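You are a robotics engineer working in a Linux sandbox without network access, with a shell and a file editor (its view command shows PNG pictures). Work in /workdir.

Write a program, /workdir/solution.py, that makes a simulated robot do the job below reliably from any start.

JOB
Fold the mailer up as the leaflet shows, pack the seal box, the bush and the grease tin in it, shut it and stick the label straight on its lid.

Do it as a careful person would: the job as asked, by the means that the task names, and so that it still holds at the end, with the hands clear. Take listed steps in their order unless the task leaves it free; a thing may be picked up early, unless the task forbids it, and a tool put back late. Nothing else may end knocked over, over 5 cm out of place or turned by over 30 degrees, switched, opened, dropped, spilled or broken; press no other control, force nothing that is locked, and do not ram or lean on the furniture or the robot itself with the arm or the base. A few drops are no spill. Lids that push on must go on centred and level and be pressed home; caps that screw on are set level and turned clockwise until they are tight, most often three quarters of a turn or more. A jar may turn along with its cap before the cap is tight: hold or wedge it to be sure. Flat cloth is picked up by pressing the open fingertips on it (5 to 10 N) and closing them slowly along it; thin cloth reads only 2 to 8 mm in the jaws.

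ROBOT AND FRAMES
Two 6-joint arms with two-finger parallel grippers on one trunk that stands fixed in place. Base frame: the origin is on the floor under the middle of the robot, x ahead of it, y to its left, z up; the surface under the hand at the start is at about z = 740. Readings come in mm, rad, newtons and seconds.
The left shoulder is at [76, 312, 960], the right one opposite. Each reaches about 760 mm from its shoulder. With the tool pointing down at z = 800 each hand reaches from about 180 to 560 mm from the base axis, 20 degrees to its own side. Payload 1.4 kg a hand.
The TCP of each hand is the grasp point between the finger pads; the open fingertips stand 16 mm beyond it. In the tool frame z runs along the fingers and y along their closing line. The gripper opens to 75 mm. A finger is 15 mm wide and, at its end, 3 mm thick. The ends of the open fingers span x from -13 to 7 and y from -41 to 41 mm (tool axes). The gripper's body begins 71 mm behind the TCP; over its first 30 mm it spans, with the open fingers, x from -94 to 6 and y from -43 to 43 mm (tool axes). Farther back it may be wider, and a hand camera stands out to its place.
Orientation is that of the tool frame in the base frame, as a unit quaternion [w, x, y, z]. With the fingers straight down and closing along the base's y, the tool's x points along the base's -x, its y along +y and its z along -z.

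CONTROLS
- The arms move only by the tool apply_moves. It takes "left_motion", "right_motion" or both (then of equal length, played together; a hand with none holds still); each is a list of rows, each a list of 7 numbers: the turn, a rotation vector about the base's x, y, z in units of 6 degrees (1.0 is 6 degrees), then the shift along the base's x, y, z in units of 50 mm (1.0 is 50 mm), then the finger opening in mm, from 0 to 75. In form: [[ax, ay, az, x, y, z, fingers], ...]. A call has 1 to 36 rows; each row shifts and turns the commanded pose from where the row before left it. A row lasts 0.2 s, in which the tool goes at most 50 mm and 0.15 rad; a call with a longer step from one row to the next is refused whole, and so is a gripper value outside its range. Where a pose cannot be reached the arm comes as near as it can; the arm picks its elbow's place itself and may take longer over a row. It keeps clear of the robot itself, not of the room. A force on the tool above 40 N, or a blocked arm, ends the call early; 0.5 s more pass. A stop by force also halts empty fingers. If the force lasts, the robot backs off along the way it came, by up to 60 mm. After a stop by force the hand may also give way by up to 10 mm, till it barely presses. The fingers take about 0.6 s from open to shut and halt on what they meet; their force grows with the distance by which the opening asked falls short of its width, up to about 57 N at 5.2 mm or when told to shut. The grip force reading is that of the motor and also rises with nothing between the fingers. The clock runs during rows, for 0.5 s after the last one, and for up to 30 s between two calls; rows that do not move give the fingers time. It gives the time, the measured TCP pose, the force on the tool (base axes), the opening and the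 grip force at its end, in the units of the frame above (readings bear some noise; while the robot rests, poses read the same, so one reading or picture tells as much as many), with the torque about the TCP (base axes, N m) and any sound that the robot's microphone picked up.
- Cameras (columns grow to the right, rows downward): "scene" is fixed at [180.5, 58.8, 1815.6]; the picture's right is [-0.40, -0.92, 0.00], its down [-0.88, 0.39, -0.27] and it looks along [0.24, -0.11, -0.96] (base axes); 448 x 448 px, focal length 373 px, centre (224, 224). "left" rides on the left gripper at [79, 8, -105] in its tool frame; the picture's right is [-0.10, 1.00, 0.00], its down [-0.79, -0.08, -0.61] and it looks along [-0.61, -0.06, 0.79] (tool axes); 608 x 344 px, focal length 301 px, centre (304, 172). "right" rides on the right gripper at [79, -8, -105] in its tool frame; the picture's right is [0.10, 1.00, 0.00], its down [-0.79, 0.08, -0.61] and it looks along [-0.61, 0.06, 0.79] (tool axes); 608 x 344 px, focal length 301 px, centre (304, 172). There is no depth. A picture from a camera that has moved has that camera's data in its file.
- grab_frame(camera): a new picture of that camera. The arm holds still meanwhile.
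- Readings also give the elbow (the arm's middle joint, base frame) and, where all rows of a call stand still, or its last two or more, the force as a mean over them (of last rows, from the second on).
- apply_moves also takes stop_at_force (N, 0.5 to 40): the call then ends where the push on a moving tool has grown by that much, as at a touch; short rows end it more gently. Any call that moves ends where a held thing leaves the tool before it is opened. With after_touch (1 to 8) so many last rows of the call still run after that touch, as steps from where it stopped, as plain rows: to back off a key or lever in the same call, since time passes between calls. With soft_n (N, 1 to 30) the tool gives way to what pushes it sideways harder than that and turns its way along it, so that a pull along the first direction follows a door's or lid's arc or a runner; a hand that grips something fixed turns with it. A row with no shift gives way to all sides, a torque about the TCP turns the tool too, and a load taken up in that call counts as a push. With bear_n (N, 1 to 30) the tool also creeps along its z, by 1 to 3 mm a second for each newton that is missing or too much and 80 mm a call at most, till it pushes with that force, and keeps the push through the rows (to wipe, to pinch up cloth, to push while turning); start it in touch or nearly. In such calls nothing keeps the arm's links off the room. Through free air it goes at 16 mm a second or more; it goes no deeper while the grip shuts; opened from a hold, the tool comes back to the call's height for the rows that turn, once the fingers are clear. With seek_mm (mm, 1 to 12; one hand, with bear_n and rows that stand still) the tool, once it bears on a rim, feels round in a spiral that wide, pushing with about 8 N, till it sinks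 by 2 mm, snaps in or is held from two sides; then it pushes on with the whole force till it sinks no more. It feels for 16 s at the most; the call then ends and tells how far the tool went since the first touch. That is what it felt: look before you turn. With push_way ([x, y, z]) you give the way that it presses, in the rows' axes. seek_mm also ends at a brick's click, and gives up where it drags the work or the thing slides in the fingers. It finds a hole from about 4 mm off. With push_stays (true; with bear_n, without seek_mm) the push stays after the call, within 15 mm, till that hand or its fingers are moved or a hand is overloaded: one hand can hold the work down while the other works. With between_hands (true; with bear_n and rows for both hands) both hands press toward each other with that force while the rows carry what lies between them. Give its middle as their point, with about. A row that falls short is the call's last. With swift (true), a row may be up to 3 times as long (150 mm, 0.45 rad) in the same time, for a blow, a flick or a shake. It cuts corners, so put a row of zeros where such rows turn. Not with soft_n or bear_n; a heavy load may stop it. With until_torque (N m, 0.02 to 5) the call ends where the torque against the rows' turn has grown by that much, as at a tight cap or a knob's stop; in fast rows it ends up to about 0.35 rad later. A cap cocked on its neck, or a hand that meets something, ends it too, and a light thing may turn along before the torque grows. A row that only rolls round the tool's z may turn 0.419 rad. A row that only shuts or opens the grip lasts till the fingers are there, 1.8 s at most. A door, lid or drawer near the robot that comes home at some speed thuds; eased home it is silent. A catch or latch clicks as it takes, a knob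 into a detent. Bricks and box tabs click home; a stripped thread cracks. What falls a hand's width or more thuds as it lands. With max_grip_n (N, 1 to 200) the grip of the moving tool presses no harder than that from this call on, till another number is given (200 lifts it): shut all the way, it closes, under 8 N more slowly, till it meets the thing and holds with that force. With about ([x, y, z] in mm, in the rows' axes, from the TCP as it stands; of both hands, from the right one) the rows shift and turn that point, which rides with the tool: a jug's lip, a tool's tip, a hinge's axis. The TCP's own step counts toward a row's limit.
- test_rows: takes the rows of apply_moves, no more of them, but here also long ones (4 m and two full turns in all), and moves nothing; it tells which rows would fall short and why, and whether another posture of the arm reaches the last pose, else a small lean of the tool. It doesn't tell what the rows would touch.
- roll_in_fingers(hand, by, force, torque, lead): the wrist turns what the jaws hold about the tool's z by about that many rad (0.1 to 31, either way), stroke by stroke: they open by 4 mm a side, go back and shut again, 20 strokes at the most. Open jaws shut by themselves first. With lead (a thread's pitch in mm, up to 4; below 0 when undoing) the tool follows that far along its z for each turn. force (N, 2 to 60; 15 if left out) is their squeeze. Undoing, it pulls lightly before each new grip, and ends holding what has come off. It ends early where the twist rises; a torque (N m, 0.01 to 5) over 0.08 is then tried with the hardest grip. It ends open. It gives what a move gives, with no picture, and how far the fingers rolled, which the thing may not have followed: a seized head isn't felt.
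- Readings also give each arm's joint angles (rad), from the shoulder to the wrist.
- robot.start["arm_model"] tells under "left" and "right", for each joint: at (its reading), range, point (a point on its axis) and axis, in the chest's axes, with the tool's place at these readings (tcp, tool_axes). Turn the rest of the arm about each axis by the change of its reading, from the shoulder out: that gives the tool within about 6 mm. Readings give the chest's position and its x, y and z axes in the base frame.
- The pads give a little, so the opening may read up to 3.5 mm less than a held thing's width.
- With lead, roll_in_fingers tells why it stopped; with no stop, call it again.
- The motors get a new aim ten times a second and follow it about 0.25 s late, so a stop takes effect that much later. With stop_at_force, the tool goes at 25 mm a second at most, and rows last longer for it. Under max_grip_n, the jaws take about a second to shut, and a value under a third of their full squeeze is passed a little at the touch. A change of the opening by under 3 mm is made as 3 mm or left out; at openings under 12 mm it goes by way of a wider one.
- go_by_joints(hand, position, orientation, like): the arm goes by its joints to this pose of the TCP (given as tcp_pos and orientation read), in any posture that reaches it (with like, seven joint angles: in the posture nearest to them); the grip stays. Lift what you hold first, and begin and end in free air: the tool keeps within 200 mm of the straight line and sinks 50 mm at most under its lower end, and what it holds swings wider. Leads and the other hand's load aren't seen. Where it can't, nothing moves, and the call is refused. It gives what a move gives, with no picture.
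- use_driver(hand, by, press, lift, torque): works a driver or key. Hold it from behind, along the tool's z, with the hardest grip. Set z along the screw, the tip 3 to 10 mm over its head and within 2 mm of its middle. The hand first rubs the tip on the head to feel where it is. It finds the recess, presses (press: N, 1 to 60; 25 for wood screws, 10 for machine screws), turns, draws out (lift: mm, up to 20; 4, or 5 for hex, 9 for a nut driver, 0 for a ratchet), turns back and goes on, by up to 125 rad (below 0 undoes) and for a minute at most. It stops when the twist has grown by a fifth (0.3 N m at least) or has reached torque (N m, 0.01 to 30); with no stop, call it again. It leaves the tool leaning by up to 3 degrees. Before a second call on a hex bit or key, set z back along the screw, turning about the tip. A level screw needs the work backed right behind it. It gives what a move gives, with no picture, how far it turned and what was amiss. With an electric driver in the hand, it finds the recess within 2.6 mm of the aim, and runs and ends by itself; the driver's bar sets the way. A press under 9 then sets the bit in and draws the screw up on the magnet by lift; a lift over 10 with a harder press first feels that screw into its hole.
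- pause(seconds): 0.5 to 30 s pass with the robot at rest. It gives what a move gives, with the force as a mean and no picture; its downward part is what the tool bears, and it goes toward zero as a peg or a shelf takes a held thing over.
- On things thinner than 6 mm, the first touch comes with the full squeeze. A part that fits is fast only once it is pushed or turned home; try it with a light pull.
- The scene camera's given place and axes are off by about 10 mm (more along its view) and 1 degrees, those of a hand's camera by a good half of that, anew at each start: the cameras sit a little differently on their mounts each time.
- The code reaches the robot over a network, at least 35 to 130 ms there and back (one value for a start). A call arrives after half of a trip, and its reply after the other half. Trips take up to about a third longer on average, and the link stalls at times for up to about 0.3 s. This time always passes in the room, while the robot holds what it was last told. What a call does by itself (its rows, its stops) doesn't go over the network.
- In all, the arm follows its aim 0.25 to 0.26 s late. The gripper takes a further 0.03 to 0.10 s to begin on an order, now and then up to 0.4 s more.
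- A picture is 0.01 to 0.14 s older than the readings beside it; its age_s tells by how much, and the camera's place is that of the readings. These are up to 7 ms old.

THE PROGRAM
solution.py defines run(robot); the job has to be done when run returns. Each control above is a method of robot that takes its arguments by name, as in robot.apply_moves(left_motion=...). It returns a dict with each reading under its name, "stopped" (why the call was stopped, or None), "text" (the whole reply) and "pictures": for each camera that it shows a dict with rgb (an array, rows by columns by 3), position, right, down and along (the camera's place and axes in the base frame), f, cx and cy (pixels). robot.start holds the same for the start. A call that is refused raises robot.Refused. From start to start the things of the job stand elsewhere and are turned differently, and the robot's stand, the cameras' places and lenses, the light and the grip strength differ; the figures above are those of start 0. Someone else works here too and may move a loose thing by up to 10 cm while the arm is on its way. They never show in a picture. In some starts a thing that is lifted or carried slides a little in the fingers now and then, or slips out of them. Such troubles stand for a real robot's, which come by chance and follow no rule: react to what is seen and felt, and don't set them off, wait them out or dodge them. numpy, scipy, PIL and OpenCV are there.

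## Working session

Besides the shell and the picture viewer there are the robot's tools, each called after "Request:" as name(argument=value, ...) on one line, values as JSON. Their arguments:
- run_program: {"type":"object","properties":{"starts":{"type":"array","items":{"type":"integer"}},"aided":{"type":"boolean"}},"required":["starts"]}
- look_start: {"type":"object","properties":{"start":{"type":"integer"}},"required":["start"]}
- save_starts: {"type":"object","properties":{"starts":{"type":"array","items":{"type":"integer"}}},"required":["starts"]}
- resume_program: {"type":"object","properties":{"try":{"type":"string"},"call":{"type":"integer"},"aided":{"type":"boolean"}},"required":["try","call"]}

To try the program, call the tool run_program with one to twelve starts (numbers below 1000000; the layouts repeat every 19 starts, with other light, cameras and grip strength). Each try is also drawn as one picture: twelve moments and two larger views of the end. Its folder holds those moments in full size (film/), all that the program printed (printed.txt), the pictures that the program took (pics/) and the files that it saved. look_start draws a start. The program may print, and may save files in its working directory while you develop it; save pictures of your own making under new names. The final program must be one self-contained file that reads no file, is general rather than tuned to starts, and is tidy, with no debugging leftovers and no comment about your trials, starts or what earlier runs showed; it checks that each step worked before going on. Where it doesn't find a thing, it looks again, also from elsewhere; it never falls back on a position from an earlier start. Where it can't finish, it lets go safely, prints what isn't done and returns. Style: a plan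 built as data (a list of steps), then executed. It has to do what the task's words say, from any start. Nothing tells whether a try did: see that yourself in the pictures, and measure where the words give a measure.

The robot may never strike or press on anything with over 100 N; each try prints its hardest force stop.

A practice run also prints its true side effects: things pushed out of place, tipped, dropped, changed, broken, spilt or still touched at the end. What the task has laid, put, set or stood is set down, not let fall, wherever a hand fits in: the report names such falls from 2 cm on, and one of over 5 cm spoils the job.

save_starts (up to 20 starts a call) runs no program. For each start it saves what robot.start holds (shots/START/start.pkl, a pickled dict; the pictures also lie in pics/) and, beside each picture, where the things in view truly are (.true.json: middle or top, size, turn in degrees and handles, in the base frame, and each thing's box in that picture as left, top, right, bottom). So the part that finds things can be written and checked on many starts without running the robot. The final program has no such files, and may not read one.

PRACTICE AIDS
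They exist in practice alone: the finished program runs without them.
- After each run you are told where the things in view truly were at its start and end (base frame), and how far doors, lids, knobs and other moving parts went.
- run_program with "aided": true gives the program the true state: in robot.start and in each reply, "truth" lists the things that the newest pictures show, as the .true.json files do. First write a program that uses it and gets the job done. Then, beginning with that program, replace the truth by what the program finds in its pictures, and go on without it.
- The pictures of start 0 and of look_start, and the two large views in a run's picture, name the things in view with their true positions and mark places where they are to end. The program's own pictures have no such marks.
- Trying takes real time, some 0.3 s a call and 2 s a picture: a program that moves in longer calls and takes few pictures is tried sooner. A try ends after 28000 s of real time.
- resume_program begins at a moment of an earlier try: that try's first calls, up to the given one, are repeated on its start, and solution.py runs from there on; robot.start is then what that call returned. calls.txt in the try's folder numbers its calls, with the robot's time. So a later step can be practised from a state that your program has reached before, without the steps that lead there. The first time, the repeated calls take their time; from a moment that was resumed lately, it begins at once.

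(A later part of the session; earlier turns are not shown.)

```bash
cd /workdir; cat dev/src/2_see.py
```

```text
# ---------------------------------------------------------------- pictures

def outward(project, points, tangents, normals):
    """Pixel positions of edge points and the unit normals there that point the way of `normals`."""
    pixels = project(points)
    across = unit((project(points + tangents) - pixels)[:, ::-1] * (1, -1))
    return pixels, across * np.sign(((project(points + normals) - pixels) * across).sum(1))[:, None]


def sample(image, pixels, order=1):
    return map_coordinates(image, [pixels[..., 1], pixels[..., 0]], order=order, cval=np.nan, output=float)


def find_edges(image, inside, pixels, normals, reach):
    """Seeks, within `reach` px along each normal, where `image` drops on leaving the mask `inside`.

    Returns the places and the drops as a share of the level within (nan where nothing is seen).
    """
    steps = np.arange(-reach - 3, reach + 3.1, 0.5)
    probes = pixels[:, None] + normals[:, None] * steps[:, None]
    level = sample(image, probes)
    drop = (level[:, 3:-9] - level[:, 9:-3]) / np.maximum(level[:, 1:-11], 20)
    drop *= sample(inside, probes[:, 1:-11], 0)
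    merit = np.minimum(np.nan_to_num(drop), 1) + 0.05 * np.nan_to_num(drop) - 0.35 * np.abs(steps[6:-6]) / reach
    rows, best = np.arange(len(pixels))[:, None], merit.argmax(1)[:, None]
    around = best + 6 + np.arange(-4, 4)
    slope = np.nan_to_num(level[rows, around] - level[rows, around + 1]).clip(0) + 1e-6
    offset = (slope * (steps[around] + 0.25)).sum(1) / slope.sum(1)
    return pixels + normals * offset[:, None], drop[rows, best][:, 0]


class View:
    """A picture, its camera's pose, and what the hands hide in it."""

    def __init__(self, picture, place, axes, hands):
        self.rgb, self.place, self.axes, self.read = picture["rgb"], place, axes, (place, axes)
        self.focal, self.centre = picture["f"], vec(picture["cx"], picture["cy"]) - 0.5
        self.hidden = np.zeros(self.rgb.shape[:2], np.uint8)
        for corners in hands:
            between = (corners[:, None] + (corners - corners[:, None]) * np.linspace(0, 1, 6)[:, None, None, None])
            ahead = between[(between - place) @ axes[:, 2] > 15]
            if len(ahead) > 2:
                cv2.fillConvexPoly(self.hidden, cv2.convexHull(self.project(ahead).astype(np.int32)), 1)
        self.hidden = cv2.dilate(self.hidden, np.ones((13, 13), np.uint8)) > 0

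    def project(self, points, place=None, axes=None):
        local = (points - (self.place if place is None else place)) @ (self.axes if axes is None else axes)
        return local[..., :2] / np.maximum(local[..., 2:], 1) * self.focal + self.centre

    def rays(self, pixels):
        return unit(np.c_[(pixels - self.centre) / self.focal, np.ones(len(pixels))] @ self.axes.T)

    def on_plane(self, pixels, height):
        rays = self.rays(np.asarray(pixels, float).reshape(-1, 2))
        return self.place + rays * ((height - self.place[2]) / np.minimum(rays[:, 2:], -1e-3))

    def blueness(self):
        """How much blue exceeds red, and where the picture has the card's colour (nan if hidden)."""
        red, green, blue = np.moveaxis(self.rgb.astype(np.float32), 2, 0)
        excess = blue - red
        card = (excess > 0.2 * (blue + red) + 4) & (green - red > 0.2 * excess)
        return np.where(self.hidden, np.nan, excess), np.where(self.hidden, np.nan, card)


# ---------------------------------------------------------------- the mailer

CARD = 2.6
Panel = namedtuple("Panel", "parent hinge out corners")


def mailer_panels():
    """The blank's panels: what each hangs on, a point of its crease, the way out from it, its outline."""
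    def both(half):
        return half + [(-u, v) for u, v in half[::-1]]

    def flip(corners, u_sign, v_sign=1):
        return [(u * u_sign, v * v_sign) for u, v in corners][::u_sign * v_sign]

    def strip(u0, half0, u1, half1):
        return [(u0, -half0), (u1, -half1), (u1, half1), (u0, half0)]

    ear = [(87.3, 57), (130, 57.5), (136.6, 61), (136.6, 94.8), (111.7, 109), (87.3, 110.6)]
    wing = [(80, 114.5), (86.8, 116.7), (98.5, 122), (109, 131.3), (119, 143.8), (129.1, 159.8),
            (129.2, 193.8), (80, 211.1)]
    tuck = [(74.8, 218.3), (74.8, 249.4), (72.8, 257.6), (68.5, 264.1), (62.5, 268.7), (54.1, 270.9)]
    panels = {
        "floor": Panel(None, (0, 0), (0, 1), both([(90.8, -54), (90.8, 54)])),
        "front wall": Panel("floor", (0, -54), (0, -1),
                            both([(4, -102), (9, -106), (11, -112.5), (87.3, -112.5), (87.3, -54)])),
        "back wall": Panel("floor", (0, 54), (0, 1), both([(87.3, 54), (87.3, 113)])),
        "lid": Panel("back wall", (0, 113), (0, 1), both([(80, 113), (80, 218.3)])),
        "tuck flap": Panel("lid", (0, 218.3), (0, 1), both(tuck)),
    }
    for s, side in NAME.items():
        for name, parent, u, corners in (
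                ("front ear", "front wall", 87.3, flip(ear, 1, -1)),
                ("back ear", "back wall", 87.3, ear),
                ("lid wing", "lid", 80, wing),
                ("outer wall", "floor", 90.8, strip(90.8, 55.3, 150, 55.3)),
                ("wall top", side + " outer wall", 150, strip(150, 51.3, 156.6, 51)),
                ("inner wall", side + " wall top", 156.6, strip(156.6, 51, 212.4, 48.2))):
            panels[f"{side} {name}"] = Panel(parent, (s * u, 0), (s, 0), flip(corners, s))
    return panels


PANELS = mailer_panels()
RASTER_ORIGIN = vec(220, 120)


def blank_raster():
    """The flat blank at 1 px per mm, each panel filled with its number."""
    raster = np.full((400, 440), -1, np.int16)
    for number, panel in enumerate(PANELS.values()):
        cv2.fillPoly(raster, [np.round(panel.corners + RASTER_ORIGIN).astype(np.int32)], number)
    return raster


def blank_borders():
    """Points along the panels' borders: panel number, place, outward normal, and whether it is a cut."""
    rows = []
    for number, panel in enumerate(PANELS.values()):
        corners = np.array(panel.corners, float)
        for a, b in zip(corners, np.roll(corners, -1, 0)):
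            along = unit(b - a)
            normal = vec(along[1], -along[0])
            for distance in np.arange(2.5, norm(b - a) - 2.4, 3.5):
                point = a + along * distance
                column, line = np.round(point + 1.6 * normal + RASTER_ORIGIN).astype(int)
                rows.append((number, *point, 0, *normal, 0, RASTER[line, column] < 0))
    rows = np.array(rows)
    return rows[:, 0].astype(int), rows[:, 1:4], rows[:, 4:7], rows[:, 7] > 0


RASTER = blank_raster()
BORDER_PANEL, BORDER_POINT, BORDER_NORMAL, BORDER_CUT = blank_borders()


class Mailer:
    """The mailer's place on the table (x, y, turn) and the angle of each crease."""

    def __init__(self, place, folds=None):
        self.place = vec(*place)
        self.folds = dict(folds or dict.fromkeys(PANELS, 0.0))

    def changed(self, shift=0, folds=()):
        return Mailer(self.place + shift, {**self.folds, **dict(folds)})

    @property
    def origin(self):
        return vec(*self.place[:2], TABLE)

    @property
    def axes(self):
        return rz(self.place[2])

    def frames(self):
        """For each panel, the turn and shift that take its middle sheet from the blank to the room."""
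        frames = {None: (self.axes, self.origin + UP * CARD / 2)}
        for name, panel in PANELS.items():
            axes, shift = frames[panel.parent]
            (out_u, out_v), hinge = panel.out, vec(*panel.hinge, 0)
            fold = ry(-out_u * self.folds[name]) if out_u else rx(out_v * self.folds[name])
            frames[name] = axes @ fold, shift + axes @ (hinge - fold @ hinge)
        return (np.array([frames[name][k] for name in PANELS]) for k in (0, 1))

    def points(self, numbers, flat):
        axes, shifts = self.frames()
        return np.einsum("nij,nj->ni", axes[numbers], flat) + shifts[numbers]

    def surface(self, spacing, without=()):
        """Points spread over the panels."""
        lines, columns = np.nonzero(~np.isin(RASTER[::spacing, ::spacing], (-1, *without)))
        flat = np.c_[np.c_[columns, lines] * spacing - RASTER_ORIGIN, np.zeros(len(lines))]
        return self.points(RASTER[lines * spacing, columns * spacing], flat)

    def depth(self, eye, rays):
        """How far each ray goes before it meets a panel."""
        axes, shifts = self.frames()
        eyes, local = np.einsum("pji,pj->pi", axes, eye - shifts), rays @ axes
        reach = -eyes[:, None, 2] / np.where(np.abs(local[..., 2]) < 1e-6, 1e-6, local[..., 2])
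        spot = eyes[:, None, :2] + local[..., :2] * reach[..., None] + RASTER_ORIGIN
        spot = np.round(spot.clip(0, (439, 399))).astype(int)
        met = (RASTER[spot[..., 1], spot[..., 0]] == np.arange(len(PANELS))[:, None]) & (reach > 0)
        return np.where(met, reach, np.inf).min(0)

    def edges(self, view, only=slice(None)):
        """The border points at which this view should show the card's colour end.

        Returns their panels, their places on the blank, their pixels and the outward normals there.
        """
        numbers, flat, cut = BORDER_PANEL[only], BORDER_POINT[only], BORDER_CUT[only]
        axes = next(self.frames())[numbers]
        faces = axes[:, :, 2]
        normals = np.einsum("nij,nj->ni", axes, BORDER_NORMAL[only])
        toward = view.place - self.points(numbers, flat)
        distance, facing = norm(toward), (unit(toward) * faces).sum(1)
        flat = flat + np.outer(np.sign(facing), UP * CARD / 2)
        points = self.points(numbers, flat)
        pixels, across = outward(view.project, points, np.cross(faces, normals), normals)
        seen = self.depth(view.place, unit(points - normals - view.place)) > distance - 3 - 3 / (abs(facing) + 0.01)
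        alone = np.isinf(self.depth(view.place, view.rays(pixels + across * (2 + 3 * view.focal / distance)[:, None])))
        rim = cut & ((unit(toward) * normals).sum(1) * CARD * view.focal / distance > 1.2)
        keep = seen & (alone | rim) & (abs(facing) > 0.15) & (toward @ view.axes[:, 2] < -30)
        return numbers[keep], flat[keep], pixels[keep], across[keep]


def match_edges(mailer, view, colours, reach, only=slice(None)):
    """Pairs the mailer's borders with edges in a view; also tells how many were looked for."""
    numbers, flat, pixels, across = mailer.edges(view, only)
    found, drop = find_edges(*colours, pixels, across, reach)
    good = np.nan_to_num(drop) > 0.55
    return (numbers[good], flat[good], found[good], across[good]), int(np.isfinite(drop).sum())


def support(mailer, views, colours, reach=3, only=slice(None)):
    """How many border points show an edge where they should, and how many could."""
    matches = [match_edges(mailer, view, colour, reach, only) for view, colour in zip(views, colours)]
    return sum(len(match[0]) for match, _ in matches), sum(count for _, count in matches)


def search_place(mailer, views, colours, span, without=()):
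    """The place within `span` (x, y, turn) at which most of the mailer lies on the card's colour."""
    body = (mailer.surface(12, without) - mailer.origin) @ mailer.axes
    maps = [np.pad(np.nan_to_num(3 * card - 2), 1) for _, card in colours]
    place = mailer.place
    for scale in (1, 0.2):
        dx, dy, turns = (np.linspace(-s, s, n) * scale for s, n in zip(span, (21, 21, 13)))
        shifts, scores = block(dx + place[0], dy + place[1], (TABLE,)), 0
        points = np.array([body @ rz(place[2] + turn).T + shifts[:, None] for turn in turns], np.float32)
        for view, merit in zip(views, maps):
            spot = (view.project(points) + 1.5).clip(0, np.array(merit.shape[::-1]) - 1).astype(int)
            scores = scores + merit[spot[..., 1], spot[..., 0]].sum(-1)
        turn, shift = np.unravel_index(np.argmax(scores), scores.shape)
        place = vec(*shifts[shift, :2], place[2] + turns[turn])
    return Mailer(place, mailer.folds)


def refine(mailer, views, colours, creases, reaches, only=slice(None), give=0.2):
    """Fits the mailer's place, these creases and small errors of the cameras to the edges in the views.

    `give` is the weight, in px per mm, that keeps the place where it was. The views take their new poses.
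    """
    count = 3 + len(creases)
    weights = np.r_[np.full(3, give), np.full(len(creases), 0.3), np.tile((1, 1, 1, 4, 4, 4), len(views))]

    def changed(x):
        folds = ((name, mailer.folds[name] + d) for name, d in zip(creases, x[3:]))
        return mailer.changed(x[:3], folds), [(view.read[0] + d[:3], rotation(d[3:]) @ view.read[1])
                                              for view, d in zip(views, x[count:].reshape(-1, 6))]

    x = np.concatenate([np.zeros(count)] + [np.r_[view.place - view.read[0], turn_of(view.axes @ view.read[1].T)]
                                            for view in views])
    fitted = mailer
    for reach in reaches:
        matches = [match_edges(fitted, view, colour, reach, only)[0] for view, colour in zip(views, colours)]
        scale = max(reach / 4, 0.8)

        def misfit(x):
            trial, poses = changed(x)
            gaps = np.concatenate([((view.project(trial.points(numbers, flat), *pose) - found) * across).sum(1)
                                   for view, pose, (numbers, flat, found, across) in zip(views, poses, matches)])
            return np.r_[np.sign(gaps) * np.sqrt(np.log1p((gaps / scale) ** 2)) * min(scale, 1), x * weights]

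        x = least_squares(misfit, x, max_nfev=8).x
        fitted, poses = changed(x)
        for view, pose in zip(views, poses):
            view.place, view.axes = pose
    return fitted


def carried_by(*creases):
    """The numbers of the panels that turn with these creases."""
    family = list(creases)
    for name, panel in PANELS.items():
        family += [name] * (panel.parent in family)
    return [list(PANELS).index(name) for name in family]


def scan_crease(mailer, views, colours, crease, low, high, only):
    """Tries a crease over its range and keeps the angle that the edges bear out best."""
    trials = [mailer.changed(folds={crease: angle}) for angle in np.arange(low, high + 1, 2.0)]
    counts = np.array([support(trial, views, colours, 2, only) for trial in trials])
    return trials[np.argmax(np.convolve(counts @ (1, -0.35), (0.4, 1, 0.4), "same"))]


def track(mailer, views, ranges, span):
    """The mailer as the views show it, and the share of its edges that they bear out."""
    colours = [view.blueness() for view in views]
    mailer = mailer.changed(folds={name: np.clip(mailer.folds[name], *limits) for name, limits in ranges.items()})
    unsure = carried_by(*ranges)
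    mailer = search_place(mailer, views, colours, span, unsure)
    mailer = refine(mailer, views, colours, [], (8, 4), ~np.isin(BORDER_PANEL, unsure))
    names = list(ranges)
    for k, name in enumerate(names):
        later = [other for other in names[k + 1:] if carried_by(other)[0] in carried_by(name)]
        only = np.isin(BORDER_PANEL, carried_by(name)) & ~np.isin(BORDER_PANEL, carried_by(*later))
        mailer = scan_crease(mailer, views, colours, name, *ranges[name], only)
    mailer = refine(mailer, views, colours, list(PANELS)[1:], (6, 4, 3))
    found, sought = support(mailer, views, colours, 2)
    return mailer, found / max(sought, 100)


def locate_camera(mailer, view):
    """The camera's pose from the blank's outline, with a weight matrix for it; None if it won't fit."""
    colours, place, axes, x = view.blueness(), view.place, view.axes, np.zeros(6)
    for reach in (36, 24, 14, 8, 4, 3):
        (numbers, flat, found, across), count = match_edges(mailer, view, colours, reach)
        if len(found) < 40:
            return None
        points = mailer.points(numbers, flat)

        def misfit(x):
            pixels = view.project(points, place + x[:3], rotation(x[3:] / 3.5) @ axes)
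            return np.r_[((pixels - found) * across).sum(1), x * reach / 150]

        fit = least_squares(misfit, x, loss="cauchy", f_scale=reach / 5)
        x = fit.x
        view.place, view.axes = place + x[:3], rotation(x[3:] / 3.5) @ axes
    if np.median(np.abs(fit.fun[:-6])) > 0.45 or len(found) < 0.7 * count:
        return None
    spread = np.linalg.inv(fit.jac.T @ fit.jac) * 0.3 ** 2 + np.eye(6) * 0.6 ** 2
    return np.linalg.cholesky(np.linalg.inv(spread)).T


def locate_fingers(arm, views):
    """Points on the open fingertips' outline (tool axes), their pixels and the outline's normals."""
    tint = np.mean([np.abs(view.rgb[..., 2].astype(float) - view.rgb[..., 0]) for view in views], 0)
    grey = np.median(tint[:110]) - tint
    inside = (grey > 0.5 * np.median(grey[230:270, 150:190])).astype(float)
    corners = np.array([(7, 7, -5), (7, 3, 16), (7, 0, 16), (-7, 0, 16), (-19, 0, 0)]) + (0, arm.width / 2, 0)
    rows = [(mirror * (a + (b - a) * k), mirror * unit(b - a), mirror * vec(*normal))
            for mirror in (vec(1, 1, 1), vec(1, -1, 1))
            for a, b, normal, shares in zip(corners, corners[1:], [(0, 1, 0), (0, 0, 1), (0, -1, 0), (0, -1, 0)],
                                            [np.linspace(0.1, 0.85, 6), (0.4, 0.5, 0.6), (0.3, 0.5, 0.7), (0.3, 0.6)])
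            for k in shares]
    points, tangents, normals = map(np.array, zip(*rows))
    x = np.zeros(6)

    def project(points, x):
        return views[0].project(points, *arm.mount(np.r_[np.zeros(12), x * ERROR_SPREAD[12:]]))

    for reach in (28, 20, 12, 6, 3, 3):
        pixels, across = outward(lambda p: project(p, x), points, tangents, normals)
        found, drop = find_edges(grey, inside, pixels, across, reach)
        good = np.nan_to_num(drop) > 0.35
        x = least_squares(lambda x: np.r_[((project(points, x) - found) * across).sum(1)[good], x * 0.5],
                          x, loss="soft_l1", f_scale=reach / 4).x
    return points[good], found[good], across[good]
```

```bash
cd /workdir; cat dev/src/2_things.py dev/src/3_cell.py
```

```text
# ---------------------------------------------------------------- the parts, the label and the table

# A part: the test for its colour, the height and size of what has that colour, its width in the jaws,
# and its place in the mailer with the hand's lean there.
Part = namedtuple("Part", "colour height size width force place lean")
PARTS = {
    "seal box": Part(lambda warm, yellow: (warm < -0.05) & (yellow < -0.16), 17, (59, 28), 46, 8, (34, -3), 31),
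    "grease tin": Part(lambda warm, yellow: (warm < -0.2) & (yellow > 0.2), 15, (48, 47), 47, 13, (-35, 16), 39),
    "bush": Part(lambda warm, yellow: (warm > 0.05) & (yellow > 0.55), 7.5, (37, 33), 26, 15, (-14, -24), 20),
}
LABEL_SIZE, FEEDER_HEIGHT = (90, 70), 75
MAP_CORNER, MAP_SIZE = vec(100, -700), (750, 1400)


def chroma(view):
    """The picture's log ratios of red to green and of green to blue."""
    logs = np.log(cv2.GaussianBlur(view.rgb.astype(np.float32), (0, 0), 0.6) + 8)
    return logs[..., 0] - logs[..., 1], logs[..., 1] - logs[..., 2]


def wood(view):
    warm, yellow = chroma(view)
    return (warm > 0.02) & (warm < 0.3) & (yellow > 0.11) & (yellow < 0.5)


def from_above(view, image, height):
    """An image of this view laid on a level plane, at 1 px per mm with x to the right; nan where it is not seen."""
    lens = np.array([[view.focal, 0, view.centre[0]], [0, view.focal, view.centre[1]], [0, 0, 1]])
    plane = np.c_[np.eye(3)[:, :2], vec(*MAP_CORNER, TABLE + height) - view.place]
    steep = view.rays(np.indices(image.shape)[::-1].reshape(2, -1).T)[:, 2].reshape(image.shape) < -0.3
    return cv2.warpPerspective(np.where(steep & ~view.hidden, image, np.nan).astype(np.float32), lens @ view.axes.T @ plane,
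                               MAP_SIZE, flags=cv2.INTER_LINEAR | cv2.WARP_INVERSE_MAP, borderValue=np.nan)


def patches(plan, size):
    """The wholly seen patches of a mask from above, holes filled and spurs cut off: middle, heading and sides."""
    def outlines(mask):
        found = cv2.findContours(mask, cv2.RETR_LIST, cv2.CHAIN_APPROX_NONE)[0]
        return [outline for outline in found if 0.3 < -cv2.contourArea(outline, True) / np.prod(size) < 2]

    def disc(size):
        return cv2.getStructuringElement(cv2.MORPH_ELLIPSE, (size, size))

    mask = cv2.morphologyEx((plan > 0.5).astype(np.uint8), cv2.MORPH_CLOSE, disc(5))
    mask = cv2.drawContours(np.zeros_like(mask), outlines(mask), -1, 1, cv2.FILLED)
    mask = cv2.morphologyEx(mask, cv2.MORPH_OPEN, disc(size[1] // 7 * 2 + 1))
    unseen = cv2.dilate(np.isnan(plan).astype(np.uint8), disc(5))
    for outline in outlines(mask):
        if unseen[outline[:, 0, 1], outline[:, 0, 0]].mean() < 0.05:
            _, sides, angle = cv2.minAreaRect(outline)
            moments = cv2.moments(cv2.convexHull(outline))
            yield (MAP_CORNER + vec(moments["m10"], moments["m01"]) / moments["m00"],
                   angle + 90 * (sides[1] > sides[0]), vec(max(sides), min(sides)) + 0.5)


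def ring(middle, radius):
    angles = np.arange(0, 360, 10)
    return middle[:2] + radius * np.c_[cosd(angles), sind(angles)]


def best_patch(views, masks, height, size):
    """The middle and heading of a patch of this size, by the view that shows it best; None if none does.

    `masks` gives for a view where it has the patch's colour, and where that of its surroundings.
    """
    found = []
    for view in views:
        inner, outer = (from_above(view, mask, height) for mask in masks(view))
        for middle, heading, sides in patches(inner, size):
            around, sight = sample(outer, ring(middle, size[0] / 2 + 20) - MAP_CORNER, 0), np.r_[middle, TABLE] - view.place
            misfit = np.abs(sides / size - 1).max()
            if misfit < 0.33 and np.nansum(around) > 0.4 * np.isfinite(around).sum() + 1:
                found.append((norm(sight) ** 2 / -sight[2] * (0.15 + misfit), vec(*middle, heading)))
    return min(found, key=lambda entry: entry[0])[1] if found else None


def spot_part(name, views):
    """Where a part lies on the table or on the mailer: x, y and the heading of its long side."""
    part = PARTS[name]
    return best_patch(views, lambda view: (part.colour(*chroma(view)), wood(view) | (view.blueness()[1] == 1)),
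                      part.height, part.size)


def spot_label(views, height=FEEDER_HEIGHT):
    """Where the label lies on something darker, with its far end away from the robot: x, y and turn."""
    def masks(view):
        (warm, yellow), blue = chroma(view), view.rgb[..., 2]
        level = np.median(blue[wood(view)]) if wood(view).any() else 255
        return (np.abs(yellow) < 0.11) & (np.abs(warm) < 0.13) & (blue > level), view.rgb[..., 0] < 0.8 * level

    place = best_patch(views, masks, height, LABEL_SIZE)
    return None if place is None else vec(*place[:2], wrap(place[2], 180) - 90)


def bare_table(views):
    """From above: where any view shows the table's colour, and where any shows anything."""
    plans = np.array([from_above(view, wood(view), 0) for view in views])
    return np.nansum(plans, 0) > 0.5, np.isfinite(plans).any(0)
# ---------------------------------------------------------------- the robot and what it knows

class Side:
    """Turns poses given for the mailer's right side into waypoints for its right or left side."""

    def __init__(self, mailer, sign):
        self.origin, self.sign = mailer.origin, sign
        self.turn = mailer.axes * (sign, 1, 1)
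        self.folds = {name.replace(NAME[sign] + " ", ""): angle for name, angle in mailer.folds.items()}

    def spot(self, panel, u, v, folds=()):
        """Where a point of the blank is with these creases changed, and the way that its inner face looks."""
        folds = {**self.folds, **dict(folds)}
        axes, shifts = Mailer((0, 0, 0), {name: folds.get(name.replace("right ", ""), 0) for name in PANELS}).frames()
        number = list(PANELS).index(panel if panel in PANELS else "right " + panel)
        return axes[number] @ vec(u, v, 0) + shifts[number] - UP * TABLE, axes[number][:, 2]

    def way(self, point, axes, grip, finger=0, force=(0, 0, 0), pace=40):
        """Puts the end of a pad (finger +1 or -1, by the tool's y) or the middle (0) at `point`, pushing there."""
        offset = self.turn @ axes[:, 1] * finger * grip / 2
        force = self.turn @ vec(*force)
        return Way(self.origin + self.turn @ vec(*point) - offset, self.turn @ axes * (1, self.sign, 1),
                   grip, np.r_[force, np.cross(offset / 1000, force)], pace)

    def shifted(self, way, *shift, pace=30):
        return way._replace(tip=way.tip + self.turn @ vec(*shift), load=np.zeros(6), pace=pace)


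def raised(way, height, pace=40):
    return way._replace(tip=way.tip + UP * height, load=np.zeros(6), pace=pace)


def hand_points(way):
    return np.concatenate(hand_parts(way.grip)) @ way.axes.T + way.tip


class Cell:
    """The robot, its arms, and the latest knowledge of the mailer and the table."""

    def __init__(self, robot):
        self.robot = robot
        self.arms = {side: Arm(side, robot.start) for side in NAME}
        self.mailer = Mailer((340, 0, -90))
        self.table = None
        self.things = {}
        self.heard = ""

    def side(self, sign):
        return Side(self.mailer, sign)

    def move(self, paths, by_joints=False, free=False, still=0, grip_force=None):
        """Takes the hands along their waypoints together; `free` says that they end touching nothing."""
        samples = {side: self.arms[side].sample(ways, by_joints) for side, ways in paths.items()}
        count = max(map(len, samples.values())) + still
        for side, path in samples.items():
            if min(joint_margin(joints) for joints, _, _ in path) < 0:
                raise Trouble(f"the {NAME[side]} hand cannot reach there")
            path += path[-1:] * (count - len(path))
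        options = {"max_grip_n": grip_force} if grip_force else {}
        done = 0
        while done < count:
            done += self.send({NAME[side] + "_motion": [self.arms[side].row(*row) for row in path[done:done + 36]]
                               for side, path in samples.items()}, options)
        for side, ways in paths.items():
            self.arms[side].goal = ways[-1]
            if free:
                self.arms[side].trim()

    def send(self, motions, options):
        """Plays rows and tells how many were done; card that slips from between the fingers only delays them."""
        try:
            reply = self.robot.apply_moves(**motions, **options)
            fault = reply["stopped"] or ("out of reach" in reply["text"] and "an arm fell short")
        except self.robot.Refused as refusal:
            reply, fault = self.robot.pause(seconds=0.5), str(refusal)
        self.heard += reply["text"]
        for arm in self.arms.values():
            arm.read(reply)
            if fault and (arm.name + "_motion" in motions or arm.name in fault):
                arm.restart()
        slip = re.search(r"row (\d+).*left the tool", fault or "")
        if fault and not slip:
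            raise Trouble(fault)
        return int(slip[1]) if slip else 36

    def hands(self):
        return [part @ axes.T + tip for arm in self.arms.values()
                for tip, axes in [arm.pose()] for part in hand_parts(arm.width)]

    def view(self, side):
        arm = self.arms[side]
        picture = self.robot.grab_frame(camera=arm.name)["pictures"][arm.name]
        view = View(picture, *arm.camera(arm.joints, arm.gravity(arm.joints), arm.errors), [])
        tip, axes = arm.pose()
        mount = tip - axes @ TIP + axes @ arm.mount(arm.errors)[0]
        view = View(picture, view.place, view.axes, [part for part in self.hands() if norm(part.mean(0) - mount) > 40])
        view.side, view.joints, view.torques = side, arm.joints, arm.gravity(arm.joints)
        return view

    def scene_view(self):
        picture = self.robot.grab_frame(camera="scene")["pictures"]["scene"]
        axes = np.c_[picture["right"], picture["down"], picture["along"]]
        return View(picture, vec(*picture["position"]), axes, self.hands())

    def home(self, *sides):
        """Takes the hands to where their cameras overlook the mailer from its front corners."""
        self.move({side: [self.side(side).way((150, -85, 215), attitude(-35, 20), 75)] for side in sides or NAME},
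                  True, True)

    def look(self, ranges=None, span=(12, 12, 6)):
        """Finds the mailer's place anew, and the creases named in `ranges`, each within its range."""
        self.home()
        views = [self.view(side) for side in NAME]
        self.mailer, share = track(self.mailer, views, ranges or {}, span)
        return self.mailer.folds

    def aim(self, side, creases=()):
        """Looks from close by. Returns the mailer's side, shifted by what this hand is off by here."""
        view = self.view(side)
        seen = refine(self.mailer, [view], [view.blueness()], creases, (24, 12, 6, 3))
        tip = self.arms[side].pose()[0]
        true_tip = view.place + view.axes @ view.read[1].T @ (tip - view.read[0])
        self.mailer = Mailer(self.mailer.place, seen.folds)
        frame = Side(seen, side)
        frame.origin = frame.origin + tip - true_tip
        return frame

    def park(self, *sides):
        self.move({side: [Way(vec(290, -380 * side, 930), attitude(180), 0)] for side in sides}, True, True)


# ---------------------------------------------------------------- calibration

def calibration_poses(arm, mailer, count):
    """Poses, as unlike each other as can be, from which the hand's camera sees the blank."""
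    random, poses = np.random.default_rng(0), []
    for _ in range(4000):
        axes = attitude(random.uniform(30, 330), random.uniform(-30, 25), random.uniform(-35, 35))
        sight = axes @ vec(-0.4, 0, 0.92)
        target = mailer.origin + mailer.axes @ vec(random.uniform(-50, 50), random.uniform(0, 80), 0)
        way = Way(target - sight * random.uniform(240, 380) + axes @ (TIP - arm.camera_place), axes, 75)
        points = hand_points(way)
        if (sight[2] < -0.75 and points[:, 2].min() > TABLE + 105 and 215 < points[:, 0].min()
                and points[:, 0].max() < 560 and joint_margin(arm.joints_for(way.tip, axes)) > 0.15):
            poses.append(way)
        if len(poses) == 120:
            break
    postures = np.array([arm.joints_for(way.tip, way.axes) for way in poses]) * (1, 1, 1, 1.5, 1.5, 0.7)
    picks = [np.argmin(norm(postures - postures.mean(0)))]
    while len(picks) < count:
        picks.append(np.argmax(norm(postures[:, None] - postures[picks]).min(1)))
    return [poses[k] for k in picks[:1] + sorted(picks[1:], key=lambda k: postures[k, 5])]


def fit_errors(cell, sights, fingers):
    """Fits both arms' errors and the blank's place to the camera poses and fingertips seen so far."""
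    arms, start = list(cell.arms.values()), cell.mailer

    def misfit(x):
        mailer, parts = start.changed(x[36:]), [x[36:] / (50, 50, 20)]
        for arm, errors in zip(arms, x[:36].reshape(2, 18)):
            parts.append((errors - ERROR_MEAN) / ERROR_SPREAD)
            for view, place, axes, weight in (sight for sight in sights if sight[0].side == arm.side):
                camera = arm.camera(view.joints, view.torques, errors)
                parts.append(weight @ np.r_[mailer.axes.T @ (camera[0] - mailer.origin) - place,
                                            turn_of(mailer.axes.T @ camera[1] @ axes.T) * 3.5])
            if arm.side in fingers:
                points, found, across = fingers[arm.side]
                parts.append(((sights[0][0].project(points, *arm.mount(errors)) - found) * across).sum(1))
        return np.concatenate(parts)

    x = least_squares(misfit, np.r_[arms[0].errors, arms[1].errors, 0, 0, 0], loss="soft_l1", f_scale=2,
                      x_scale=np.r_[ERROR_SPREAD, ERROR_SPREAD, 3, 3, 1], max_nfev=8).x
    cell.mailer = start.changed(x[36:])
    for arm, errors in zip(arms, x[:36].reshape(2, 18)):
        arm.errors = errors
        arm.goal = Way(*arm.pose(arm.aim), arm.goal.grip)
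    return np.sqrt(np.mean(misfit(x) ** 2))


def calibrate(cell):
    """Learns each arm's errors from pictures of the flat blank and of the fingertips."""
    cell.park(RIGHT, LEFT)
    views = [cell.scene_view()] + survey(cell)
    cell.mailer = search_place(Mailer((340, 0, -90)), views, [view.blueness() for view in views], (180, 260, 54))
    sights, fingers = [], {}
    for side, arm in cell.arms.items():
        own = []
        for way in calibration_poses(arm, cell.mailer, 8):
            cell.move({side: [way]}, True, True, still=1)
            view = cell.view(side)
            own.append(view)
            weight = locate_camera(cell.mailer, view)
            if weight is not None:
                back = cell.mailer.axes.T
                sights.append((view, back @ (view.place - cell.mailer.origin), back @ view.axes,
                               weight @ np.kron(np.eye(2), back.T)))
                fit_errors(cell, sights, fingers)
        if sum(view.side == side for view, *_ in sights) < 5:
            raise Trouble(f"the {arm.name} camera does not see the blank's outline")
        fingers[side] = locate_fingers(arm, own)
        misfit = fit_errors(cell, sights, fingers)
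        cell.park(side)
        views += own
    if misfit > 2.5:
        raise Trouble("the pictures of the blank do not agree")
    cell.dev = views, sights, fingers, misfit


def survey(cell):
    """Pictures of the table to either side, near and far."""
    views = []
    for x, y, z, lean in ((250, 330, 900, -18), (390, 300, 940, 0)):
        cell.move({side: [Way(vec(x, -y * side, z), attitude(180, lean), 0)] for side in NAME}, True, True, still=1)
        views += [cell.view(side) for side in NAME]
    cell.park(RIGHT, LEFT)
    return views
```

```bash
cd /workdir; cat dev/src/4_fold.py
```

```text
# ---------------------------------------------------------------- moves on the card

def landing(way, height=45):
    """Waypoints that come down on `way` from above and then exert its force."""
    return [raised(way, height), raised(way, 10), raised(way, 0, 6), way._replace(pace=6)]


def hold(cell, side, u, v, head=0, lean=30, grip=60, force=15):
    """Holds the card down on the table with two fingertips."""
    point = (u, v, CARD + 7 * abs(sind(lean)))
    cell.move({side: landing(cell.side(side).way(point, attitude(head, lean), grip, force=-UP * force), 60)})


def let_go(cell, *sides, height=60):
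    cell.move({side: [raised(cell.arms[side].goal, 0), raised(cell.arms[side].goal, height)] for side in sides})


def slide(cell, side, place):
    """Slides the mailer to a new place with two fingertips on its floor."""
    cell.park(-side)
    hold(cell, side, 0, -14, lean=15, grip=66, force=8)
    start, target = cell.arms[side].goal, Mailer(place, cell.mailer.folds)
    turn = target.axes @ cell.mailer.axes.T
    tip = target.origin + turn @ (start.tip - cell.mailer.origin)
    drag = np.r_[5.5 * unit(tip - start.tip), 0, 0, 0]
    end = start._replace(tip=tip, axes=turn @ start.axes, pace=12)
    cell.move({side: [start._replace(load=start.load + drag), end._replace(load=end.load + drag)]})
    behind = (tip - cell.arms[side].pose()[0]) * (1, 1, 0)
    cell.move({side: [end._replace(tip=tip + behind, load=end.load + drag), end]})
    cell.mailer = target
    let_go(cell, side)


def pinch_up(cell, side, edge, head, lean, finger, tilt=35):
    """Bends up an edge that lies flat: one finger pins the card behind the crease, the other lifts the edge."""
    arm, frame, axes = cell.arms[side], cell.side(side), attitude(head, lean, 2.5 * finger)
    out = axes[:, 1] * finger
    middle = vec(*edge, 2 + 7 * abs(sind(lean))) + out * (3.5 - 37.5)
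    cell.move({side: [raised(frame.way(middle, axes, 75), 60), raised(frame.way(middle, axes, 75), 14, 20)]}, still=1)
    frame = cell.aim(side)
    press = frame.way(middle, axes, 75, force=-25 * UP)
    press = press._replace(load=np.r_[press.load[:3], np.cross(frame.turn @ -out * 0.018, press.load[:3])])
    cell.move({side: landing(press)[1:]}, still=1, grip_force=10)
    cell.move({side: [press._replace(grip=0)]})
    pin = middle + UP - out * 35
    for angle in np.linspace(0, tilt, 5):
        way = frame.way(pin, attitude(head, lean, -angle * finger), arm.width, -finger, -25 * UP, 15 if angle else 0.8)
        cell.move({side: [way._replace(grip=0)]})
        if arm.width < 64 - angle / 4:
            break
    clear = frame.way(pin + 14 * UP, attitude(head, lean, -0.8 * angle * finger), 75, -finger, pace=15)
    cell.move({side: [way._replace(grip=75)] * 3 + [way._replace(grip=75, load=np.zeros(6)), clear, raised(clear, 60)]},
              grip_force=200)
    return angle == tilt


def radial(angle):
    """The way out along the back wall at this angle, and the way in which it folds further."""
    return vec(0, cosd(angle), sind(angle)), vec(0, -sind(angle), cosd(angle))


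def lift_back_wall(cell, side, peak=108):
    """Raises the back wall and lid by a finger's pad, slid under a wing like a spatula."""
    frame, start = cell.side(side), cell.mailer.folds["back wall"]

    def spatula(angle, depth=28, drop=0, push=0):
        axes = rx(np.interp(angle, (45, 108), (0, 45))) @ attitude(-90, 12, -58)
        out, on = radial(angle)
        point = vec(129, 54, 1.5) + 112 * out - drop * on + depth * axes[:, 2]
        return frame.way(point, axes, 75, -1, on * push, 12)

    hold(cell, -side, 64, -24, lean=35, grip=50, force=18)
    entry = spatula(start, -25, 12)
    cell.move({side: [raised(entry, 50), entry, spatula(start, 25, 8)]})
    cell.move({side: [spatula(angle, min(56, 28 + 1.5 * (angle - start)), push=min(1.5, (angle - start) / 15))
                      for angle in np.linspace(start, peak, 12)]})
    cell.move({side: [spatula(angle, 56) for angle in np.linspace(peak, 45, 8)] + [spatula(45, -30, 12)]})
    cell.move({side: [frame.shifted(cell.arms[side].goal, 30, -60, 30)]})
    let_go(cell, -side)


def blend(angle, table):
    """The tool's attitude at this angle, from rows of angle, head, lean and tilt."""
    angles, *columns = zip(*table)
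    return attitude(*(np.interp(angle, angles, column) for column in columns))


def behind(point, inward, axes, gap=0):
    """Where the shut fingers' end is when it stands `gap` off the card's outer face at `point`."""
    return point - inward * (gap + CARD / 2 + np.abs(inward @ axes[:, :2]) @ (7, 3))


def sweep(cell, side, pusher, start, end, push, most, step=14):
    """Pushes a flap round, raising or easing the push by what the soft arm is behind or ahead."""
    angle, last, stalls = start, start, 0
    while stalls < 3:
        goal = min(end, max(last, angle + step))
        cell.move({side: [pusher(a, push=push) for a in np.linspace(last, goal, 3)[1:]]})
        way = pusher(goal, push=1)
        lag = (way.tip - cell.arms[side].pose()[0]) @ unit(way.load[:3]) + 0.4 * push
        angle = goal - lag / ((way.tip - pusher(goal - 1).tip) @ unit(way.load[:3]))
        if goal == end and lag < 2:
            break
        stalls += (goal < last + 2) * (1.5 if push == most else 0.5)
        last, push = goal, np.clip(push + 0.17 * lag, 0.3, most)
    return angle


def dwell(cell, side, seconds):
    cell.move({side: [cell.arms[side].goal]}, still=int(5 * seconds))


def ease_back(pusher, reached, rest, gap):
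    """Waypoints that follow a flap back to where it rests, and leave it."""
    return [pusher(angle) for angle in np.linspace(reached - 6, min(rest, reached - 6), 6)] + [pusher(min(rest, reached - 6), gap)]


def crease_back_wall(cell, side, peak=142):
    """Pushes the leaning back wall and lid over forward, so that they stand upright when let go."""
    frame, start = cell.side(side), cell.mailer.folds["back wall"]

    def pusher(angle, gap=0, push=0):
        axes = attitude(-90, np.interp(angle, (45, 85), (14, 0)), -50)
        out, on = radial(angle)
        if angle < 90:
            point = vec(129, 61 + 17 * cosd(angle), 1.5) + 135 * out + 84 * axes[:, 2]
        else:
            point = vec(65, 61, 1.5) + 81 * out - 2 * on
        return frame.way(point - gap * on, axes, 0, force=on * push, pace=14)

    hold(cell, -side, 178, 0, grip=75)
    entry = pusher(start, 14)
    outside = frame.shifted(entry, 95, -10, 10)
    cell.move({side: [frame.shifted(outside, 25, -110, 80), raised(outside, 20), outside, entry]})
    cell.move({side: [pusher(angle, push=(angle - 40) / 40) for angle in np.linspace(start, 110, 9)]})
    reached = sweep(cell, side, pusher, 110, peak, 2.5, 5)
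    dwell(cell, side, 14)
    ways = ease_back(pusher, reached, 70, 14)
    cell.move({side: ways + [frame.shifted(ways[-1], 110, 0, 30)]})
    let_go(cell, -side)


def crease_front_wall(cell, side, peak=128, tilt=27):
    """Scoops up the front wall's raised edge with a pad and pushes the wall over, so that it stands when let go."""
    frame, start = cell.side(side), cell.mailer.folds["front wall"]
    bite = np.clip((58.5 * sind(start) - 4) / cosd(tilt), 3, 10)

    def pusher(angle, gap=0, push=0):
        axes = attitude(0, np.interp(angle, (40, 110), (26, 40)), tilt)
        edge, inward = frame.spot("front wall", 40, -112.5, {"front wall": angle})
        edge, out = edge - inward * CARD / 2, vec(0, -cosd(angle), sind(angle))
        slant, depth = max(0, 90 - tilt - angle), np.interp(angle, (15, 35, 63, 100), (bite, bite - 2, bite + 2, 14))
        point = edge + depth * rx(tilt) @ -UP + gap * axes[:, 1] if slant else edge - depth * out - gap * inward
        return frame.way(point * (1, 1, 0) + UP * max(point[2], 4), axes, 30, 1,
                         push * (inward - out * 0.6 * np.tan(np.radians(slant))), 12)

    hold(cell, -side, 28, 25, -8, 40, 36, 22)
    entry = pusher(start, 10)
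    cell.move({side: [raised(entry, 70), raised(entry, 15), entry, pusher(start), pusher(start, push=3)]})
    reached = sweep(cell, side, pusher, start, peak, 3.5, 7)
    dwell(cell, side, 14)
    ways = ease_back(pusher, reached, 72, 10)
    cell.move({side: ways + [raised(ways[-1], 60)]})
    let_go(cell, -side)


EAR_SWEEPS = {"back": (1, [(0, -78, 5, -50), (50, -105, 12, -50), (100, -118, 28, -50), (125, -120, 30, -40), (170, -108, 30, -22)]),
              "front": (-1, [(50, 30, 40, 30), (85, 15, 46, 8), (170, 15, 46, 0)])}


def crease_ear(cell, side, end, peak=170):
    """Pushes an ear round until it nearly lies against its wall, so that it stays square when let go."""
    frame, (sign, attitudes) = cell.side(side), EAR_SWEEPS[end]
    ear, wall = end + " ear", end + " wall"
    start = frame.folds[ear]

    def pusher(angle, gap=0, push=0):
        axes = blend(angle, attitudes)
        standing = np.interp(angle, (start, start + 25, 100, 170), (frame.folds[wall], 83, 83, 62))
        point, inward = frame.spot(ear, 123, 77 * sign, {ear: angle, wall: standing})
        return frame.way(behind(point, inward, axes, gap), axes, 0, force=inward * push, pace=14)

    hold(cell, -side, 30, 0, 0, 38, 44, 20)
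    entry = pusher(start, 12)
    outside = frame.shifted(entry, 32, 0, 5)
    cell.move({side: [frame.shifted(outside, 25, -15 - 15 * sign, 70), outside, entry]})
    reached = sweep(cell, side, pusher, start, peak, 1.2, 4, 22)
    dwell(cell, side, 3)
    ways = ease_back(pusher, reached, 90, 10)
    cell.move({side: ways + [frame.shifted(ways[-1], 25, -10 - 10 * sign, 60)]})
    let_go(cell, -side)


def wall_grasp(frame, wall, grip=0, tilt=0, back=0, push=0):
    """The pose that holds the front wall at this angle, with the mailer tipped back by `tilt`."""
    hinge, axes = vec(0, 54, 0), rx(90 - wall - tilt) @ attitude(0, 33)
    point = hinge + rx(-tilt) @ (frame.spot("front wall", 40, -88, {"front wall": wall})[0] - hinge)
    return frame.way(point - back * axes[:, 2], axes, grip, force=-UP * push, pace=40 if back else 12)


def take_front_wall(cell, side):
    frame = cell.side(side)
    wall = frame.folds["front wall"]
    cell.move({side: [wall_grasp(frame, wall, 46, back=60), wall_grasp(frame, wall, 46)]})
    cell.move({side: [wall_grasp(frame, wall)]}, still=5, grip_force=15)


def hold_front_wall(cell, side):
    take_front_wall(cell, side)
    cell.move({side: [wall_grasp(cell.side(side), 87, push=14)]})


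def free_front_wall(cell, side):
    frame = cell.side(side)
    cell.move({side: [wall_grasp(frame, 87, 46)] * 4 + [wall_grasp(frame, 87, 46, back=70)]}, grip_force=200)


def press_ears(cell, side, force=9):
    """Stands the front and back walls upright: the fingers' sloping edges press on two ears and draw them in."""
    frame, axes = cell.side(side), attitude(180, -46)

    def presser(share, push=0):
        tops = [frame.spot(f"{end} ear", 126, 100.8 * sign, {f"{end} wall": 91 * share + frame.folds[f"{end} wall"] * (1 - share)})[0]
                for end, sign in (("front", -1), ("back", 1))]
        return np.mean(tops, 0) + vec(-13, 0, 5), tops[1][1] - tops[0][1] - 4, -UP * push

    def way(share, push=0):
        point, grip, force = presser(share, push)
        return frame.way(point, axes, np.clip(grip - max(0, presser(0)[1] - 75), 13, 75), force=force, pace=6)

    cell.move({side: [raised(way(0), 70), raised(way(0), 25, 20)]}, True, True, still=1)
    frame = cell.aim(side)
    cell.move({side: [raised(way(0), 12, 10), way(0), way(0, force)] + [way(share, force) for share in np.linspace(0, 1, 9)]})


ROLL_ATTITUDES = [(20, -90, 10, -55), (90, -90, 20, -42), (135, -90, 28, -25), (180, -90, 28, -8), (240, -90, 28, 0)]


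def side_pusher(frame):
    """The angle of a side wall's far end, and the poses in which a finger leads it up and over the ears."""
    outer = frame.folds["outer wall"]
    start = outer + frame.folds["wall top"] + frame.folds["inner wall"]

    def pusher(angle, gap=0, push=0):
        axes = blend(angle, ROLL_ATTITUDES)
        up = np.interp(angle, (start, max(start + 93 - outer, 125)), (outer, 92))
        folds = {"outer wall": up, "wall top": (angle - up) / 2, "inner wall": (angle - up) / 2}
        point, inward = frame.spot("inner wall", np.interp(angle, (50, 100), (212.4, 195)), -6, folds)
        point = (point - inward * (CARD / 2 + gap) + axes[:, 2] * np.interp(angle, (45, 100), (14, 0))
                 - axes[:, 1] * np.interp(angle, (45, 135, 200), (5, 3, 0)))
        point[2] = max(point[2] + np.interp(angle, (135, 180), (0, 3)), 3)
        return frame.way(point, axes, np.interp(angle, (110, 175, 200, 235, 270), (0, 70, 70, 33, 10)), 1, inward * push, 14)

    return max(start, 8), pusher


def clear_wing(cell, side):
    """Pushes a lid wing back, out of the way of the side wall."""
    frame = cell.side(side)
    edge = frame.spot("lid wing", 129, 178, {"back wall": 90})[0]
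    near, far = (frame.way((118, v, 116), attitude(-90, 25, -50), 0, pace=15) for v in (edge[1] - 32, 72))
    cell.move({side: [frame.shifted(near, 30, -10, 25, pace=40), near, far, far, frame.shifted(near, 60, 0, 15)]})


def raise_side(cell, side, peak=125):
    """Half raises a side wall: one hand tips the mailer back so that a finger of the other gets under it."""
    frame, holder = cell.side(side), cell.side(-side)
    start, pusher = side_pusher(frame)
    entry, skim, wall = pusher(start), np.r_[-1.5 * UP, 0, 0, 0], frame.folds["front wall"]
    outside = frame.shifted(entry, 32, 0, 0, pace=8)
    take_front_wall(cell, -side)
    if holder.folds["outer wall"] > 80:
        cell.move({-side: [wall_grasp(holder, wall, push=8)]})
        clear_wing(cell, side)
    cell.move({side: [raised(outside, 70), raised(outside, 15)]})
    cell.move({-side: [wall_grasp(holder, wall, tilt=tilt) for tilt in (8, 16)]})
    cell.move({side: [outside._replace(load=skim), entry._replace(load=skim, pace=7)]})
    cell.move({-side: [wall_grasp(holder, wall, tilt=8), raised(wall_grasp(holder, wall), -5, 8), wall_grasp(holder, 87, push=14)]})
    reached = sweep(cell, side, pusher, start, peak, 1, 4, 20)
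    dwell(cell, side, 3)
    ways = ease_back(pusher, reached, 55, 15)
    cell.move({side: ways + [raised(ways[-1], 50)]})
    free_front_wall(cell, -side)


def roll_side(cell, side):
    """Rolls a half-raised side wall over the ears, and latches it."""
    frame, first = cell.side(side), cell.side(-side).folds["outer wall"] < 80
    start, pusher = side_pusher(frame)
    (press_ears if first else hold_front_wall)(cell, -side)
    if first:
        clear_wing(cell, side)
    cell.move({side: [raised(pusher(start, 14), 40), pusher(start, 14)]})
    sweep(cell, side, pusher, start, 215, 1, 4, 20)
    cell.move({side: [pusher(225, push=2), pusher(238, push=1.5)]})
    latched = latch_side(cell, side, frame)
    let_go(cell, side, height=70)
    (let_go if first else free_front_wall)(cell, -side)
    return latched


def latch_side(cell, side, frame):
    """Squeezes the inner wall's tabs across the floor, then draws them down into their slots with a light grip."""
    axes, clicks = attitude(-90, 28), cell.heard.count("click")

    def astride(height, grip, push=0, pace=8):
        return frame.way((87 - max(0, grip / 2 - 5), -6, height), axes, grip, force=-UP * push, pace=pace)

    for height, force in ((10, 28), (30, 9), (18, 45), (30, 11), (18, 57), (30, 13)):
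        cell.move({side: [astride(height, 28, 5 * (height < 20)), astride(height, 28)]}, grip_force=200)
        cell.move({side: [astride(height, 0)]}, still=5, grip_force=force)
        if height > 10:
            low = astride(max(10, height - 10), 0, 1.8 * min(force, 9), 3)
            cell.move({side: [astride(height, 0)] * 2 + [low]}, still=1, grip_force=min(force, 10))
        cell.move({side: [cell.arms[side].goal._replace(grip=22, load=np.zeros(6))]}, still=1, grip_force=200)
        if cell.heard.count("click") > clicks:
            return True
    return False
```

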